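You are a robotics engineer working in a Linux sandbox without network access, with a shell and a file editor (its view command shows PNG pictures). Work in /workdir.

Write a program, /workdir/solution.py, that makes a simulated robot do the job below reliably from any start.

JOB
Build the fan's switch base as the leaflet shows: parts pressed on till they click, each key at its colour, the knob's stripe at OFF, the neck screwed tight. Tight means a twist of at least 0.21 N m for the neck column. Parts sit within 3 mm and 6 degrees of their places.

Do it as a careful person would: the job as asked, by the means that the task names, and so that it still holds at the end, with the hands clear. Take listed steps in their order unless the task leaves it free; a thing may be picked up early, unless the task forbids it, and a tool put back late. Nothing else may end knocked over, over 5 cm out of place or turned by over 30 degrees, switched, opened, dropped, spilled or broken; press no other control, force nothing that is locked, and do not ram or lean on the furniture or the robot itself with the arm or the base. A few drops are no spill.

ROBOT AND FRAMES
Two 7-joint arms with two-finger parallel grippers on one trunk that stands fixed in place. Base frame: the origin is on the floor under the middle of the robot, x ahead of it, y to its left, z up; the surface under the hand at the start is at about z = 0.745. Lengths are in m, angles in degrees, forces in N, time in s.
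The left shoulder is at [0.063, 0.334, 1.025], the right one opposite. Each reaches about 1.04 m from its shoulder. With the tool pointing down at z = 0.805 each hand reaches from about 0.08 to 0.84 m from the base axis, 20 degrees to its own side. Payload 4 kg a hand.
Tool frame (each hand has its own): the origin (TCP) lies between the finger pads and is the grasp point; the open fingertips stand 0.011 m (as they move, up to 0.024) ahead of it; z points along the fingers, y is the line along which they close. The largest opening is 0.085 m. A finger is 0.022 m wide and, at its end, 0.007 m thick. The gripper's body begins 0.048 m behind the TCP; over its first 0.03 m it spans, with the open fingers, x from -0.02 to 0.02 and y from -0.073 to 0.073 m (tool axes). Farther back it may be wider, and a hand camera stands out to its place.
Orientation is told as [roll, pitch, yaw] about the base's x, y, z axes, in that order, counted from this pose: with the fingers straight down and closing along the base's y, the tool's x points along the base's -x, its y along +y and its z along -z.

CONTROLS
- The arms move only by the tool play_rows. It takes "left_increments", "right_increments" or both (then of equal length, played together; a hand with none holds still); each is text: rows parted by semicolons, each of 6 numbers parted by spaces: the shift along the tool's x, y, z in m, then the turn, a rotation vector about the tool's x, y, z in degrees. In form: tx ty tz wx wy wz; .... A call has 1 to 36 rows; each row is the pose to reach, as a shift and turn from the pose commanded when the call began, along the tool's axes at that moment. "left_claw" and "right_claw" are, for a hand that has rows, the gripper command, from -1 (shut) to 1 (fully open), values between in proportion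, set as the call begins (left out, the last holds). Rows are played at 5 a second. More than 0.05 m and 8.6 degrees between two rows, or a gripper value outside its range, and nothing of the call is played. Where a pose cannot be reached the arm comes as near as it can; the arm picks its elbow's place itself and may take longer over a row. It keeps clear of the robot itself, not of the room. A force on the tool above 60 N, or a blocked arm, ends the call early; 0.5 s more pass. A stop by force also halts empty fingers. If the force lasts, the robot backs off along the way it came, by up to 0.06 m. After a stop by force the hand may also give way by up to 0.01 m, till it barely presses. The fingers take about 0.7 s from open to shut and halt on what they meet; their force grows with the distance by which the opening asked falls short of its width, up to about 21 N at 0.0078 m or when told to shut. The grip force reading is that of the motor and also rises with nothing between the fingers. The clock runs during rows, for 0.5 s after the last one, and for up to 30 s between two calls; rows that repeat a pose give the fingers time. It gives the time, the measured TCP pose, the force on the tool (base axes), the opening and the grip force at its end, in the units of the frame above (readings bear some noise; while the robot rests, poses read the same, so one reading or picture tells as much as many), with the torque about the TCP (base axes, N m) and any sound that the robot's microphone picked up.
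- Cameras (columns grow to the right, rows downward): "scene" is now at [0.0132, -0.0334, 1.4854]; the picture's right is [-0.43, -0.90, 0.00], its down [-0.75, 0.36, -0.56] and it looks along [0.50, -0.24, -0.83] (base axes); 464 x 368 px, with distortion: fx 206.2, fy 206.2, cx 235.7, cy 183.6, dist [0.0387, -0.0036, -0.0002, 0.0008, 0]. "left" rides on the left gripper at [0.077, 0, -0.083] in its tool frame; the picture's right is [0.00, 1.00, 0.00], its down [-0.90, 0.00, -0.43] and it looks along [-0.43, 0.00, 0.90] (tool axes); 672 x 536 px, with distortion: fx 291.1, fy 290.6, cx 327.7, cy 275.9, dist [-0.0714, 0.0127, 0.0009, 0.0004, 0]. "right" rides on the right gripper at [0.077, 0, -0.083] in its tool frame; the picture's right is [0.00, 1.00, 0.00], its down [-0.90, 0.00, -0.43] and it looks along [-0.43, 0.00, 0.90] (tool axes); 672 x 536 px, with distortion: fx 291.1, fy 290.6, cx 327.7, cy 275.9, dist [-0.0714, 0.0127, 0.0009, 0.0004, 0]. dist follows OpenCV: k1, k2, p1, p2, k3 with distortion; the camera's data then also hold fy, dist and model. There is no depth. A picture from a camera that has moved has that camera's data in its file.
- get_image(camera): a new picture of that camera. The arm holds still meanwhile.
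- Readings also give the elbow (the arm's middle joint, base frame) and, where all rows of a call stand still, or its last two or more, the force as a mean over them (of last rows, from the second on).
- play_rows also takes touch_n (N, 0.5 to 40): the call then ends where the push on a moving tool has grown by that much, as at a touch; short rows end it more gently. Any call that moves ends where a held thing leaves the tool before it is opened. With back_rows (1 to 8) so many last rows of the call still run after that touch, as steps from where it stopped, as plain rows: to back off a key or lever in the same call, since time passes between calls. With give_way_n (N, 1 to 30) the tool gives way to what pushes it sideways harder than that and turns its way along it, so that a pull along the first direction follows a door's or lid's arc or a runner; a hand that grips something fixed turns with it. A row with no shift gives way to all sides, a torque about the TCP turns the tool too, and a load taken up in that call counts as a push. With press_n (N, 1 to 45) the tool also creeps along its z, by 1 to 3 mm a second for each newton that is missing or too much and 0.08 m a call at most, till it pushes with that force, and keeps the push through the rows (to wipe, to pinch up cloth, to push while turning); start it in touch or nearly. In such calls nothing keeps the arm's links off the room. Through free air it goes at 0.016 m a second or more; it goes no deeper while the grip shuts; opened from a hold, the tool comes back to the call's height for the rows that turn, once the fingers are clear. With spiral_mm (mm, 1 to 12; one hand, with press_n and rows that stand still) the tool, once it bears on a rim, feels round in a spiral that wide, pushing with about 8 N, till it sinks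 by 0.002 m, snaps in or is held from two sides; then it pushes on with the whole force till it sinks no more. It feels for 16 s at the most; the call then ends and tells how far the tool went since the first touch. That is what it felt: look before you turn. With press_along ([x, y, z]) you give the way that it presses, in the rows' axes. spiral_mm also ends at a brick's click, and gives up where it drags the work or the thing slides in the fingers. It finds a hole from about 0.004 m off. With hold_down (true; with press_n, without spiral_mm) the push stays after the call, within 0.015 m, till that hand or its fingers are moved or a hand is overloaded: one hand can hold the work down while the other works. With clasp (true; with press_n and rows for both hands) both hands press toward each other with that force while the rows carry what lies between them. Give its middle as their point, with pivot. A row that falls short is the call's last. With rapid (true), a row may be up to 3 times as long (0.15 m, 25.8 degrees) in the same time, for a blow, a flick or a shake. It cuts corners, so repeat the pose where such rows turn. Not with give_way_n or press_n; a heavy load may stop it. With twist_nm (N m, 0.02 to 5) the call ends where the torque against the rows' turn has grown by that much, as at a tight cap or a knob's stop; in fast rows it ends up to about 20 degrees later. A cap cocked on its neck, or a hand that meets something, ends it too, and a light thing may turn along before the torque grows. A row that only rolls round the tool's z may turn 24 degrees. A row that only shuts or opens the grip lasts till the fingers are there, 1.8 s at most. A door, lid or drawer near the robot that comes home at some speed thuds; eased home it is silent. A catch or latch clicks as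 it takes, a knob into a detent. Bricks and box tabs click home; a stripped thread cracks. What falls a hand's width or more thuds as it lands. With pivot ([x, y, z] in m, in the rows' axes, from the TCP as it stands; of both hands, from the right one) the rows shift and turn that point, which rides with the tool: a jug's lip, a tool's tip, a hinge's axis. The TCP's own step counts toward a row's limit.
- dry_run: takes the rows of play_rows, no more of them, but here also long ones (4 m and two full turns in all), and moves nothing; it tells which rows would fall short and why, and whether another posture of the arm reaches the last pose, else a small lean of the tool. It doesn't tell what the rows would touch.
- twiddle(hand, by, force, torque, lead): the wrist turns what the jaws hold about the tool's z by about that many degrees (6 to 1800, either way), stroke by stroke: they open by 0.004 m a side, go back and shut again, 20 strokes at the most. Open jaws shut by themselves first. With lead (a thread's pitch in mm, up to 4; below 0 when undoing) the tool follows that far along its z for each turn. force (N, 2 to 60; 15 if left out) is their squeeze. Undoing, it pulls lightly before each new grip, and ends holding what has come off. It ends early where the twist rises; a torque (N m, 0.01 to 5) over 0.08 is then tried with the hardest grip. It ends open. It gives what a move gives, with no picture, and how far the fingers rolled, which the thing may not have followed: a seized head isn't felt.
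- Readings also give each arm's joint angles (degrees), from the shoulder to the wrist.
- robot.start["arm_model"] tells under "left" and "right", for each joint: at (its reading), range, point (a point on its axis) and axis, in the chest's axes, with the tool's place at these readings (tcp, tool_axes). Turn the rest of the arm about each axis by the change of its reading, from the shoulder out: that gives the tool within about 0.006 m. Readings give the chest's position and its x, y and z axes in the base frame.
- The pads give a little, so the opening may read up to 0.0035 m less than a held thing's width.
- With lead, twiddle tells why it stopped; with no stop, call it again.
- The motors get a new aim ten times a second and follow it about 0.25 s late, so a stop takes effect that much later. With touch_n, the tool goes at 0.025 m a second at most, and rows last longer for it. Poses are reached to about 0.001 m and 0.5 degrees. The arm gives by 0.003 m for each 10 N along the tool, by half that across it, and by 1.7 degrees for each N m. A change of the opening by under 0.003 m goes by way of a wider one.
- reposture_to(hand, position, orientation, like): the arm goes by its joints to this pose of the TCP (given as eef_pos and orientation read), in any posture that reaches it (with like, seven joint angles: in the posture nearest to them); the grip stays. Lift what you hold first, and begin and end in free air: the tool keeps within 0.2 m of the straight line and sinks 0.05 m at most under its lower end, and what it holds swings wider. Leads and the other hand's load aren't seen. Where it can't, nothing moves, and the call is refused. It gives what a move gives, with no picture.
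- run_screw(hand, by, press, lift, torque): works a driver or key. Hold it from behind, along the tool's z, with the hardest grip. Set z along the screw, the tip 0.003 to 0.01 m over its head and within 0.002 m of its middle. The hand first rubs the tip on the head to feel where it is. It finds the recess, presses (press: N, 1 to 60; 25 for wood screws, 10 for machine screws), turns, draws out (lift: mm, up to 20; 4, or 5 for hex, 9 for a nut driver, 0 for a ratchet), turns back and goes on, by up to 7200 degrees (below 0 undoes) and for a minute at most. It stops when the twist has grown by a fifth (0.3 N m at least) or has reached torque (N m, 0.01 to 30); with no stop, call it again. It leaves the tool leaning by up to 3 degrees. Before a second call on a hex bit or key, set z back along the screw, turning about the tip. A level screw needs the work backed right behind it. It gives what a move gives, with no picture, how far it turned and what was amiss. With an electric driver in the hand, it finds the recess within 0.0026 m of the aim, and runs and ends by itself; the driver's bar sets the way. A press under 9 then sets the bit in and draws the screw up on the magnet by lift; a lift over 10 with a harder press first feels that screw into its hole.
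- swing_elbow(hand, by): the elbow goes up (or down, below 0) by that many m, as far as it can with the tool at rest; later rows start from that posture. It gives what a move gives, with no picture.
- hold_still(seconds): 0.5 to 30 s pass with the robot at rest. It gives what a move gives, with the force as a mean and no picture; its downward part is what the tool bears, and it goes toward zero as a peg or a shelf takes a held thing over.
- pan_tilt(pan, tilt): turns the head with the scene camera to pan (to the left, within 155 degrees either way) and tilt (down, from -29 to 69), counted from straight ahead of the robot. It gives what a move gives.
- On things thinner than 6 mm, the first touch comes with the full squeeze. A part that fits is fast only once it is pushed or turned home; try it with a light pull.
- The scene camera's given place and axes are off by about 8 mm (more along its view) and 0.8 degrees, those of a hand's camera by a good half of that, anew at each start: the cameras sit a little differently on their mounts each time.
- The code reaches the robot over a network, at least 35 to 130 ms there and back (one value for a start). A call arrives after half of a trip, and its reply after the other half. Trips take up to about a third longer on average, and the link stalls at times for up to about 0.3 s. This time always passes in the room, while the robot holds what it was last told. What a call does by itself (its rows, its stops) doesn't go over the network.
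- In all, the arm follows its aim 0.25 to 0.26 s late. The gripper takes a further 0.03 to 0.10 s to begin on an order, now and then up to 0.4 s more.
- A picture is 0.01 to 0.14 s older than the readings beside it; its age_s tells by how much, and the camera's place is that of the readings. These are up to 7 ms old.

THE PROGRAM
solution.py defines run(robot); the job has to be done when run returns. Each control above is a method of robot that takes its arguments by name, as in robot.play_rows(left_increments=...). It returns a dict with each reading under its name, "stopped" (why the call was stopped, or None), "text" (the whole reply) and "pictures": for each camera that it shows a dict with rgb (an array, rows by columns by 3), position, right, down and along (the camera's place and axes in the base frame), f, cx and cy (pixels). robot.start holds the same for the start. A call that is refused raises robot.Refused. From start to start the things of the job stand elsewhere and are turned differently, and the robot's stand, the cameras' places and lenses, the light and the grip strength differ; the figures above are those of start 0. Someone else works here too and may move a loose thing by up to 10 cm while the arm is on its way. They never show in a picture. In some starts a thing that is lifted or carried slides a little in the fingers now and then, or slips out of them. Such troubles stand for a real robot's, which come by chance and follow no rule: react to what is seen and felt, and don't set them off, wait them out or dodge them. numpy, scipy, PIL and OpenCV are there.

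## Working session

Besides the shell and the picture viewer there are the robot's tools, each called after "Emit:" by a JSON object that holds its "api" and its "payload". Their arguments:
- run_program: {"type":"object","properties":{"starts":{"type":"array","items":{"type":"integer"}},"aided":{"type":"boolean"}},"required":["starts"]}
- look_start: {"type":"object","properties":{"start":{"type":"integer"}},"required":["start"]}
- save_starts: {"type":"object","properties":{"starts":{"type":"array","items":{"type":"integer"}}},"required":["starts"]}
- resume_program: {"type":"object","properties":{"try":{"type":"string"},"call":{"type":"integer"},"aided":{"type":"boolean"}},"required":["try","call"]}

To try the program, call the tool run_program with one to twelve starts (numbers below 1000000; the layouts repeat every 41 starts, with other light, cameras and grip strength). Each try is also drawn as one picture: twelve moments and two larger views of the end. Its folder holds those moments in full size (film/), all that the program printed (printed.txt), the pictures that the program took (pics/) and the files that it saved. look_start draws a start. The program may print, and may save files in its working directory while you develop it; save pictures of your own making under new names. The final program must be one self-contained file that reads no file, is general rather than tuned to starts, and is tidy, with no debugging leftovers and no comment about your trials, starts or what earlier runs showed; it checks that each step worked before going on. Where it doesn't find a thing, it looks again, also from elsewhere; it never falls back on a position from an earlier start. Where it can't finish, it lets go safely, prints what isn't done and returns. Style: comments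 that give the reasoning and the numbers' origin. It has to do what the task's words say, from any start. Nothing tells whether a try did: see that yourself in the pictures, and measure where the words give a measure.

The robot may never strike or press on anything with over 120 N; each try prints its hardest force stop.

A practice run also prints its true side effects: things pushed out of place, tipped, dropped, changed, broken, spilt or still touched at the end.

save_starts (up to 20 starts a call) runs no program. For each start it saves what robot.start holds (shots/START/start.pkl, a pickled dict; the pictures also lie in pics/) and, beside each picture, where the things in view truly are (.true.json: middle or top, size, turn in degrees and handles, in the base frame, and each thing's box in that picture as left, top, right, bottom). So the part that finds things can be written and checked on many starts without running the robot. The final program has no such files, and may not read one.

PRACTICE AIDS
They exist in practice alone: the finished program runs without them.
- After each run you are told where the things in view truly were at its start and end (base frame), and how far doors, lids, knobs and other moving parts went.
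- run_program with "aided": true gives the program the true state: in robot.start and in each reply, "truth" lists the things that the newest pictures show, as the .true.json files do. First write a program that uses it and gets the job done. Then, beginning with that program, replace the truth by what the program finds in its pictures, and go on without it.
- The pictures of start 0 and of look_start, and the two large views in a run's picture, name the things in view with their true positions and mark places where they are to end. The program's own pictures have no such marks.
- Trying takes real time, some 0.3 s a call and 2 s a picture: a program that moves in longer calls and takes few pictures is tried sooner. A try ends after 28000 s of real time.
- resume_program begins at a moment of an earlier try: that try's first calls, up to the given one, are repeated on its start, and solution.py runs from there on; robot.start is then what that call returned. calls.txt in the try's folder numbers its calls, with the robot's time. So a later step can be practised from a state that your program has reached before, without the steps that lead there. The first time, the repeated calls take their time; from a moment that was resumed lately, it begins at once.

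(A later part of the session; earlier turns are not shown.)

```bash
cd /workdir; wc -l src/*; ls dev
```

```text
    10 src/00_head.py
   257 src/10_geometry.py
    92 src/20_models.py
   174 src/30_view.py
   296 src/40_scene.py
    73 src/45_parts.py
   275 src/50_hand.py
   251 src/60_plan.py
   493 src/70_job.py
  1921 total
L
base.py
build.py
c1.py
c2.py
c3.py
c4.py
cases
cases.py
collect.py
colours.pkl
dbg.py
drift.py
edit.py
explore1.py
explore2.py
explore3.py
g1.py
lib.py
m1.py
m2.py
m3.py
m4.py
m5.py
mfit.py
mount20.pkl
mount31.pkl
mounts.pkl
o1.txt
o2.txt
p1.py
p2.py
p3.py
pall.sh
par.sh
proto1.py
proto2.py
proto3.py
proto4.py
proto5.py
proto6.py
proto7.py
proto_lib.py
reach.py
rec.py
replay.py
s1.py
s2.py
s3.py
s34.py
s4.py
sheet.py
state.py
t34.py
t_side.py
tail.py
truth.py
v.png
v1.png
v2.png
v3.png
```

```bash
cd /workdir; cat src/00_head.py src/10_geometry.py src/50_hand.py
```

```text
import copy
import functools
import itertools
import re

import cv2
import numpy as np
from scipy.spatial import cKDTree
from scipy.spatial.transform import Rotation

# ----------------------------------------------------------------------------------------------
# Geometry. Poses are 4 x 4 matrices, lengths are metres unless a name or comment says mm.
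# ----------------------------------------------------------------------------------------------
MM = 0.001
EX, EY, EZ = np.eye(3)
TOOL_DOWN = np.diag([-1.0, 1.0, -1.0])      # tool axes at the orientation [0, 0, 0]


def unit(v):
    return v / (np.linalg.norm(v, axis=-1, keepdims=True) + 1e-12)


def turn(axis, degrees):
    return cv2.Rodrigues(unit(np.asarray(axis, float)) * np.radians(degrees))[0]


def rotvec(R):
    return Rotation.from_matrix(R).as_rotvec()


def angle(a, b):
    return np.degrees(np.arccos(np.clip(unit(a) @ unit(b), -1, 1)))


def pose(p=(0, 0, 0), R=None):
    T = np.eye(4)
    T[:3, 3] = p
    if R is not None:
        T[:3, :3] = R
    return T


def inv(T):
    return pose(-T[:3, :3].T @ T[:3, 3], T[:3, :3].T)


def apply(T, points):
    return np.asarray(points) @ T[:3, :3].T + T[:3, 3]


def shifted(T, by):
    return pose(T[:3, 3] + by, T[:3, :3])


def turned(T, R, about):
    """The pose T turned by R round the point `about` (both in T's parent frame)."""
    return pose(about + R @ (T[:3, 3] - about), R @ T[:3, :3])


def heading(v):
    return np.degrees(np.arctan2(v[1], v[0]))


def align(a, b):
    """The smallest turn that takes direction a to direction b."""
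    axis = np.cross(a, b)
    if np.linalg.norm(axis) < 1e-9:
        axis = np.cross(a, EX if abs(unit(a)[0]) < 0.9 else EY)
    return turn(axis, angle(a, b))


class Solid:
    """A convex body between two level outlines (mm) with equally many corners."""

    def __init__(self, low, high, z0, z1, tint=None, rims="both"):
        n = len(low)
        self.low = np.c_[low, np.full(n, z0)] * MM
        self.high = np.c_[high, np.full(n, z1)] * MM
        self.corners = np.vstack([self.low, self.high])
        self.sides = unit(np.cross(np.roll(self.low, -1, 0) - self.low, self.high - self.low))
        self.normals = np.vstack([self.sides, -EZ, EZ])
        self.offsets = np.r_[(self.sides * self.low).sum(1), -z0 * MM, z1 * MM]
        self.middle = self.corners.mean(0)
        self.radius = np.linalg.norm(self.corners - self.middle, axis=1).max()
        self.tint, self.rims = tint, rims

    def placed(self, T):
        """A copy, moved to an upright pose."""
        low, high = apply(T, self.low) / MM, apply(T, self.high) / MM
        return Solid(low[:, :2], high[:, :2], low[0, 2], high[0, 2], self.tint, self.rims)

    def edges(self):
        """(from, to, normal of one face, of the other, crisp). An edge that is not crisp, as on
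        a round side, shows only where it is the outline."""
        n = len(self.low)
        for i in range(n):
            j, side, before = (i + 1) % n, self.sides[i], self.sides[i - 1]
            yield self.low[i], self.low[j], side, -EZ, self.rims in ("both", "low")
            yield self.high[i], self.high[j], side, EZ, self.rims in ("both", "high")
            yield self.low[i], self.high[i], side, before, self.rims == "both" and side @ before < 0.5

    def faces(self):
        n = len(self.low)
        for i in range(n):
            yield np.array([self.low[i], self.low[(i + 1) % n], self.high[(i + 1) % n], self.high[i]]), self.sides[i]
        yield self.low, -EZ
        yield self.high, EZ

    def blocks(self, points, eye):
        """Which of the lines from these points to the eye pass through this body."""
        ray = eye - points
        t = np.clip(((self.middle - points) * ray).sum(1) / (ray * ray).sum(1), 0, 1)
        near = np.linalg.norm(points + t[:, None] * ray - self.middle, axis=1) < self.radius
        hit = np.zeros(len(points), bool)
        if near.any():
            room = self.offsets - 0.05 * MM - points[near] @ self.normals.T
            rate = ray[near] @ self.normals.T
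            t = room / np.where(np.abs(rate) < 1e-12, 1e-12, rate)
            entry = np.where(rate <= -1e-12, t, 0).max(1)
            leave = np.where(rate > -1e-12, t, 1).min(1)
            hit[near] = entry < leave
        return hit

    def distance(self, points):
        """A lower bound of the points' distance from the body; below 0 inside."""
        return (points @ self.normals.T - self.offsets).max(1)


def rectangle(x0, x1, y0, y1, radius=0):
    if not radius:
        return np.array([(x1, y1), (x0, y1), (x0, y0), (x1, y0)], float)
    centres = rectangle(x0 + radius, x1 - radius, y0 + radius, y1 - radius)
    arcs = np.radians(90 * np.arange(4)[:, None] + np.linspace(0, 90, 4))
    return (centres[:, None] + radius * np.stack([np.cos(arcs), np.sin(arcs)], -1)).reshape(-1, 2)


def circle(radius, x=0, y=0, n=24):
    a = 2 * np.pi * np.arange(n) / n
    return np.c_[x + radius * np.cos(a), y + radius * np.sin(a)]


def box(x0, x1, y0, y1, z0, z1, tint=None, radius=0, rims="both"):
    outline = rectangle(x0, x1, y0, y1, radius)
    return Solid(outline, outline, z0, z1, tint, rims)


def cone(r0, r1, z0, z1, tint=None, at=(0, 0), rims="both"):
    return Solid(circle(r0, *at), circle(r1, *at), z0, z1, tint, rims)


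class Mark:
    """A printed patch or a hole's mouth (mm) on a level face that looks up (1) or down (-1)."""

    def __init__(self, outline, z, tint=None, facing=1):
        self.corners = np.c_[outline, np.full(len(outline), z)] * MM
        self.normal, self.tint = facing * EZ, tint

    def placed(self, T):
        corners = apply(T, self.corners) / MM
        return Mark(corners[:, :2], corners[0, 2], self.tint, self.normal[2])

    def edges(self):
        for a, b in zip(self.corners, np.roll(self.corners, -1, 0)):
            yield a, b, self.normal, self.normal, True

    def faces(self):
        yield self.corners, self.normal

    def covers(self, points):
        side = np.cross(np.roll(self.corners, -1, 0) - self.corners, points[:, None] - self.corners)[..., 2]
        return (side > 0).all(1) & (np.abs(points[:, 2] - self.corners[0, 2]) < 0.1 * MM)


def spread(piece, spacing):
    """Points spread evenly over a solid's or mark's faces, one to a square of this side (m), and
    their normals. The golden-ratio sequences keep them from bunching."""
    fans = [(c[0], c[i], c[i + 1], normal) for c, normal in piece.faces() for i in range(1, len(c) - 1)]
    a, b, c, normals = np.array(fans).transpose(1, 0, 2)
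    areas = np.cumsum(np.linalg.norm(np.cross(b - a, c - a), axis=1)) / 2
    k = np.arange(max(1, round(areas[-1] / spacing ** 2))) + 0.5
    i = np.searchsorted(areas, k / len(k) * areas[-1])
    u, v = np.sqrt(k * 0.7549 % 1)[:, None], (k * 0.5698 % 1)[:, None]
    return a[i] + u * ((1 - v) * (b - a)[i] + v * (c - a)[i]), normals[i]


def directions(count):
    """Directions spread evenly over the sphere, each a golden angle on from the last."""
    k = np.arange(count) + 0.5
    z = 1 - 2 * k / count
    return np.c_[np.sqrt(1 - z * z) * np.cos(2.39996 * k), np.sqrt(1 - z * z) * np.sin(2.39996 * k), z]


SIGHTS = directions(300)


class Shape:
    """A thing's model: solids and marks, with sample points along all their edges."""

    def __init__(self, solids, marks=(), spacing=1.5):
        self.solids, self.marks = solids, list(marks)
        self.corners = np.vstack([s.corners for s in solids])
        self.rough = np.vstack([s.corners[::2 if len(s.low) > 16 else 1] for s in solids])
        self.lo, self.hi = self.corners.min(0), self.corners.max(0)
        self.middle = (self.lo + self.hi) / 2
        self.radius = np.linalg.norm(self.corners - self.middle, axis=1).max()
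        rows = []
        for piece in solids + self.marks:
            for a, b, one, other, crisp in piece.edges():
                n = max(1, round(np.linalg.norm(b - a) / (spacing * MM)))
                points = a + (np.arange(n)[:, None] + 0.5) / n * (b - a)
                rows.append(np.c_[points, np.tile(np.r_[unit(b - a), one, other, crisp], (n, 1))])
        rows = np.vstack(rows)
        # Where another solid carries one of an edge's two faces on, there is no edge to see.
        points, one, other = rows[:, :3], rows[:, 6:9], rows[:, 9:12]
        bend = (one * other).sum(1, keepdims=True)
        seam = np.zeros(len(rows), bool)
        for face, out in ((one, other), (other, one)):
            probe = points + 0.3 * MM * unit(out - bend * face)
            seam |= (self.distance(probe - 0.02 * MM * face) < 0) & (self.distance(probe + 0.1 * MM * face) > 0)
        rows = rows[~seam | (bend[:, 0] > 0.9)]
        self.points, self.tangents, self.one, self.other, crisp = np.split(rows, [3, 6, 9, 12], 1)
        self.crisp = crisp[:, 0] > 0

    def cloud(self):
        """Points on the surface, dense enough that no fingertip fits between them."""
        spacing = max(3.5 * MM, self.radius / 30)
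        return np.vstack([self.points[::2]] + [spread(solid, spacing)[0] for solid in self.solids])

    def paint(self):
        """Some 200 points of the surface, their normals and tints, and each one's share of the look from each of
        the SIGHTS. Marks get more than their share, as they tell which way round the thing stands."""
        rows = []
        for piece in self.solids + self.marks:
            points, normals = spread(piece, self.radius / (6 if isinstance(piece, Solid) else 9))
            keep = self.distance(points + 0.1 * MM * normals) > 0
            for mark in self.marks:
                keep &= (mark is piece) | ~mark.covers(points)
            if piece.tint:
                rows.append(np.c_[points, normals, np.full(len(points), list(TINTS).index(piece.tint))][keep])
        points, normals, tints = np.split(np.vstack(rows), [3, 6], 1)
        shares = np.array([np.maximum(normals @ s, 0) * ~self.blocks(points + 0.1 * MM * normals, s) for s in SIGHTS])
        return points, normals, tints[:, 0].astype(int), shares / shares.sum(1, keepdims=True)

    def visible(self, eye):
        """Indices of the edge samples that show from the eye, and which of them are outline."""
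        sight = eye - self.points
        a, b = (sight * self.one).sum(1) > 0, (sight * self.other).sum(1) > 0
        index = np.flatnonzero(np.where(self.crisp, a | b, a ^ b))
        index = index[~self.blocks(self.points[index], eye)]
        return index, (a ^ b)[index]

    def joined(self, other, T):
        """This shape with another set into it at T."""
        return Shape(self.solids + [s.placed(T) for s in other.solids], self.marks + [m.placed(T) for m in other.marks], spacing=2.5)

    def blocks(self, points, eye):
        hit = np.zeros(len(points), bool)
        for solid in self.solids:
            hit |= solid.blocks(points, eye)
        return hit

    def distance(self, points):
        return np.min([s.distance(points) for s in self.solids], 0)




# ----------------------------------------------------------------------------------------------
# The arms
# ----------------------------------------------------------------------------------------------
CAMERA_AT = np.array([0.0769, 0, -0.0831])      # the hand camera's told place, in tool axes
CAMERA_AIM = unit(np.array([-0.1, 0, 1.0]))     # the middle of the part of its picture that the fingers leave free

# A rack's frame stands at the bench's right front corner. This is its top corner as seen from the foot's
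# place (m, base axes); from there its post goes down and its bar back. The arm touches it at 0.09 m.
RACK, OFF_RACK = np.array([-0.434, -0.316, 1.28]), 0.13


class Trouble(Exception):
    """A step did not go as planned; the caller looks again or gives up."""


class Hand:
    """One arm: its readings, what it can reach, and its moves in base coordinates."""

    def __init__(self, robot, name, readings):
        self.robot, self.name, self.readings = robot, name, readings
        self.aim = self.pose                # rows count from the commanded pose, so it is kept here
        self.clicks, self.sprung = 0, False     # the clicks heard, and whether the last sound was a catch springing open
        self.load = None                    # the part in the fingers
        self.held_at = np.eye(4)            # its pose in tool axes
        self.mount_error, self.wood = np.eye(4), None
        self.rack = np.array([0.28, -0.596, RACK[2]])       # as near as it can stand, till the foot is found
        model = robot.start["arm_model"][name]
        chest = pose(readings["chest position"], np.array(readings["chest axes"]).T)
        self.links = apply(chest, model["point"]), np.array(model["axis"]) @ chest[:3, :3].T, np.radians(model["at"])
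        self.tool, self.limits = chest @ pose(model["tcp"], np.array(model["tool_axes"]).T), np.radians(model["range"])
        self.shoulder, elbow, wrist = self.links[0][1::2]
        self.upper_arm, self.forearm = np.linalg.norm(elbow - self.shoulder), np.linalg.norm(wrist - elbow)
        self.wrist_length = np.linalg.norm(self.tool[:3, 3] - wrist)
        self.roll_zero = 0.0
        sign = np.sign(np.dot(model["axis"][6], model["tool_axes"][2]))
        self.roll_zero = sign * model["at"][6] - self.wrist_angles(self.pose, swivel_of(self.links[0]))[1]

    def reading(self, key):
        return np.array(self.readings[f"{self.name}_{key}"], float)

    @property
    def pose(self):
        R = Rotation.from_euler("xyz", self.reading("orientation"), degrees=True).as_matrix()
        return pose(self.reading("eef_pos"), R @ TOOL_DOWN)

    @property
    def width(self):
        return float(self.reading("width"))

    # --- what the arm can reach ---
    def to_wrist(self, T):
        return T[:3, 3] - self.wrist_length * T[:3, 2] - self.shoulder

    def elbow(self, T, swivel=0.0):
        """Where the elbow is, from the shoulder, with the tool at T."""
        line = self.to_wrist(T)
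        length, out = min(np.linalg.norm(line), self.upper_arm + self.forearm - MM), unit(line)
        along = (self.upper_arm ** 2 - self.forearm ** 2 + length ** 2) / (2 * length)
        up = unit(EZ - out[2] * out)
        return along * out + np.sqrt(max(self.upper_arm ** 2 - along ** 2, 0)) * (turn(out, swivel) @ up if swivel else up)

    def wrist_angles(self, T, swivel=0.0):
        """The bend and the roll of the wrist with the tool at T. Bent backward, it could only get there
        by way of straight; then just the sideways part of the bend counts."""
        line, elbow = self.to_wrist(T), self.elbow(T, swivel)
        forearm, hinge = np.array([line - elbow, np.cross(elbow, line)]) @ T[:3, :3]
        bend = angle(forearm, EZ) if np.cross(hinge, forearm)[2] > 0 else abs(90 - angle(hinge, EZ))
        return bend, (self.roll_zero + 270 - heading(forearm)) % 360 - 180

    def off_rack(self, *corners):
        """How far the line through these corners of the arm keeps from the rack."""
        points = np.linspace(corners[:-1], corners[1:], 8).reshape(-1, 3) - self.rack
        points[:, ::2] = np.maximum(points[:, ::2], 0)
        return np.linalg.norm(points, axis=1).min()

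    def reaches(self, T, spare=1.0):
        """The wrist bends to 117 degrees and rolls to 175, and swings wildly when it is nearly
        straight. Goals keep well inside that; poses on the way (`spare` 0) only just."""
        line = self.to_wrist(T)
        if not 0.26 + 0.02 * spare < np.linalg.norm(line) < self.upper_arm + self.forearm - 0.003 - 0.005 * spare:
            return False
        corners = self.shoulder, self.shoulder + self.elbow(T), self.shoulder + line, T[:3, 3]
        if line[1] < -0.1 and self.off_rack(*corners) < OFF_RACK + 0.02 * (spare - 1):
            return False
        bend, roll = self.wrist_angles(T)
        return 5 + 4 * spare < bend < 113 - 5 * spare and abs(roll) < 168 - 10 * spare

    def drawn_in(self, T):
        """T, moved level toward the shoulder as far as it must be for the arm to reach it."""
        line = self.to_wrist(T)
        most = np.sqrt(max((self.upper_arm + self.forearm - 0.006) ** 2 - line[2] ** 2, 0))
        return shifted(T, -unit(line * [1, 1, 0]) * max(np.linalg.norm(line[:2]) - most, 0))

    def straight_way(self, A, B):
        """Poses a row apart from A to B, rolling the way round that the wrist allows; None if the
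        arm cannot follow them."""
        twist = heading(A[:3, :3].T @ align(B[:3, 2], A[:3, 2]) @ B[:3, 0])
        twist += 360 * round((self.wrist_angles(B)[1] - self.wrist_angles(A)[1] - twist) / 360)
        poses = [self.drawn_in(T) for T in between(A, B, 0.04, twist)]
        rolls = [self.wrist_angles(T)[1] for T in [A] + poses]
        if all(self.reaches(T, 0) for T in poses[2:]) and np.abs(np.diff(rolls)).max() < 60:
            return poses

    def way(self, A, B):
        """The straight way, or else one through an upright pose at half reach, where the wrist is well bent."""
        if poses := self.straight_way(A, B):
            return poses
        middle = np.r_[self.shoulder[:2] + 0.56 * unit((A + B)[:2, 3] / 2 - self.shoulder[:2]), max(A[2, 3], B[2, 3]) + 0.03]
        for via in sorted((pose(middle, tool_axes(yaw)) for yaw in range(0, 360, 45)), key=lambda T: gap(A, T) + gap(T, B)):
            if (first := self.straight_way(A, via)) and (second := self.straight_way(via, B)):
                return first + second

    # --- where the elbow goes ---
    def chain(self, joints):
        """For these joint angles: the tool's pose, its Jacobian, and a point on each joint's axis."""
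        moved, points, axes = np.eye(4), [], []
        for point, axis, zero, joint in zip(*self.links, joints):
            points.append(apply(moved, point))
            axes.append(moved[:3, :3] @ axis)
            moved = moved @ turned(np.eye(4), turn(axis, np.degrees(joint - zero)), point)
        T = moved @ self.tool
        return T, np.c_[np.cross(axes, T[:3, 3] - points), axes].T, np.array(points)

    def follow(self, joints, goal):
        """The joint angles after a short move. The arm takes the least joint motion that will do."""
        for _ in range(2):
            T, J, _ = self.chain(joints)
            miss = np.r_[(goal - T)[:3, 3], rotvec(goal[:3, :3] @ T[:3, :3].T)]
            joints = joints + J.T @ np.linalg.solve(J @ J.T + 1e-4 * np.eye(6), miss)
        return joints

    def swung(self, joints, degrees):
        """The joint angles with the elbow swung round and the tool where it is."""
        T, J, points = self.chain(joints)
        idle = np.linalg.svd(J)[2][6]
        return self.follow(joints + idle * np.radians(degrees) / (J[3:, :3] @ idle[:3] @ unit(points[5] - points[1])), T)

    def strain(self, joints, poses):
        """How badly the arm would fare along these poses: near the rack, near a joint's stop, and with
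        its elbow far from the top at the end, which the reach and the roll were worked out for."""
        worst = 0
        for T in poses:
            joints = self.follow(joints, T)
            points, to_stop = self.chain(joints)[2], np.degrees(np.abs(joints[:, None] - self.limits).min())
            worst = max(worst, 500 * (OFF_RACK - self.off_rack(*points[1::2], T[:3, 3])), (5 - to_stop) / 2)
        return worst + max(abs(swivel_of(points)) - 22, 0) / 4

    def set_elbow_for(self, poses):
        """The elbow drifts as the wrist rolls. Where that would end badly, swing it the other way first,
        in steps so small that the tool stays put."""
        now = np.radians(self.reading("joint angles"))
        least, best = self.strain(now, poses), []
        for way in (-12, 12):
            steps = [now]
            while len(steps) < min(least, 5):
                steps.append(self.swung(steps[-1], way))
                if (strain := self.strain(steps[-1], poses) + len(steps) - 1) < least:
                    least, best = strain, steps[1:]
        if least > 15:
            raise Trouble("the rack is in the way")
        for joints in best:
            self.call("reposture_to", hand=self.name, position=self.reading("eef_pos").tolist(),
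                      orientation=self.reading("orientation").tolist(), like=np.degrees(joints).tolist())
            self.aim = self.pose

    # --- calls ---
    def call(self, control, **arguments):
        try:
            reply = getattr(self.robot, control)(**arguments)
        except self.robot.Refused as refusal:
            raise Trouble(f"{control} was refused: {refusal}") from None
        self.readings.update({k: v for k, v in reply.items() if k not in ("pictures", "text", "stopped")})
        for sound in re.findall("snap|pop", reply.get("heard") or ""):
            self.clicks, self.sprung = self.clicks + (sound == "snap"), sound == "pop"
        return reply

    def play(self, poses, opening=None, **options):
        """One call of play_rows through these poses. Gives the reason if it was stopped."""
        steps = [inv(self.aim) @ T for T in poses]
        options[f"{self.name}_increments"] = ";".join(
            " ".join(f"{v:.5f}" for v in np.r_[S[:3, 3], np.degrees(rotvec(S[:3, :3]))]) for S in steps)
        if opening is not None:
            options[f"{self.name}_claw"] = float(np.clip(2 * opening / OPEN - 1, -1, 1))
        stopped, end = self.call("play_rows", **options)["stopped"], poses[-1]
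        touched = "on the row's line" in (stopped or "")
        if touched:
            row = int(re.search(r"row (\d+)", stopped)[1])
            before, end = ([self.aim] + poses)[row - 1:row + 1]
            line = unit((end - before)[:3, 3])
            end = shifted(end, line * (line @ (self.pose - end)[:3, 3]))
        miss = inv(end) @ self.pose
        if (stopped and not touched) or "press_n" in options or np.linalg.norm(miss[:3, 3]) > 3 * MM:
            self.aim = self.pose
        else:   # Each move lands some 0.7 mm off; only what stays over several is a wrong idea of the aim.
            self.aim = end @ nudged(np.eye(4), 0.25 * np.r_[miss[:3, 3], rotvec(miss[:3, :3])], np.zeros(3))
        if self.load and (self.width < 0.004 or "left the tool" in (stopped or "")):
            self.load.T, self.load = self.pose @ self.held_at, None
            raise Trouble("it slipped out of the fingers")
        return stopped

    def move(self, poses, opening=None):
        """Go through these poses in free air."""
        for first in range(0, len(poses), 35):
            rows = poses[first:first + 35]
            stopped = self.play([halfway(self.aim, rows[0])] + rows, opening)       # half a row, to set off gently
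            if stopped or gap(self.pose, rows[-1]) > 0.008:
                raise Trouble(f"the arm did not get where it should ({stopped or 'out of reach'})")

    def slide(self, by, step=0.02):
        self.move([self.drawn_in(T) for T in between(self.aim, shifted(self.aim, by), step)])

    def feel(self, by, force, step):
        """Move straight till the push has grown by `force`. The arm stops 0.25 s late, which adds
        about 2 N for each mm of `step`."""
        return self.play(between(self.aim, shifted(self.aim, by), max(step, np.linalg.norm(by) / 35)), touch_n=force)

    def set_opening(self, opening):
        self.play([self.aim], opening)

    def let_go(self, opening):
        self.load.T, self.load = self.pose @ self.held_at, None
        self.set_opening(opening)

    def picture(self):
        view = View(self.call("get_image", camera=self.name)["pictures"][self.name], self)
        fingers, links, body = gripper(round(self.width / MM))
        own = [apply(self.pose, solid.corners * [1, side, 1]) for solid in fingers + links + body[:1] for side in (1, -1)]
        view.leave_out(own, 3 if self.mount_error[:3, 3].any() else 20)
        view.past_fingers = view.free
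        if self.load:
            view.leave_out([apply(self.pose @ self.held_at, self.load.shape.corners)], 8)
        return view


def swivel_of(points):
    """How far (degrees) an arm's elbow is swung from straight above the line from shoulder to wrist."""
    line, elbow = unit(points[5] - points[1]), points[3] - points[1]
    up = unit(EZ - line[2] * line)
    return np.degrees(np.arctan2(np.cross(line, up) @ elbow, up @ elbow))


def gap(A, B):
    """How far apart two poses are: the way that a point 0.1 m from them has to go, at the most."""
    return np.linalg.norm(A[:3, 3] - B[:3, 3]) + 0.1 * np.linalg.norm(rotvec(A[:3, :3].T @ B[:3, :3]))


def halfway(A, B):
    return pose((A + B)[:3, 3] / 2, A[:3, :3] @ cv2.Rodrigues(rotvec(A[:3, :3].T @ B[:3, :3]) / 2)[0])


def between(A, B, step, twist=None):
    """Rows, a `step` and 8 degrees apart at the most, along the straight line from A to B. The tool's
    z swings over while it rolls by `twist`."""
    swing = align(A[:3, 2], B[:3, 2])
    twist = heading(A[:3, :3].T @ swing.T @ B[:3, 0]) if twist is None else twist
    count = max(np.linalg.norm(B[:3, 3] - A[:3, 3]) / step, np.hypot(twist, angle(A[:3, 2], B[:3, 2])) / 8, 0.5)
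    return [pose(A[:3, 3] + s * (B - A)[:3, 3], cv2.Rodrigues(s * rotvec(swing))[0] @ A[:3, :3] @ turn(EZ, s * twist))
            for s in np.linspace(0, 1, int(np.ceil(count - 0.01)) + 1)[1:]]


def tool_axes(yaw, fingers=-EZ):
    """The tool's axes with the fingers along this direction; seen from the camera they lie toward `yaw`."""
    return align(-EZ, fingers) @ turn(EZ, yaw) @ TOOL_DOWN


def leaning(toward, degrees):
    """The direction that leans from straight down by `degrees` toward a heading."""
    return turn(EZ, toward) @ turn(EY, -degrees) @ -EZ


def viewing(place, distance, R):
    """The tool's pose, with the axes R, from which its camera sees this place from this distance."""
    return pose(place - R @ (CAMERA_AT + distance * CAMERA_AIM), R)
```

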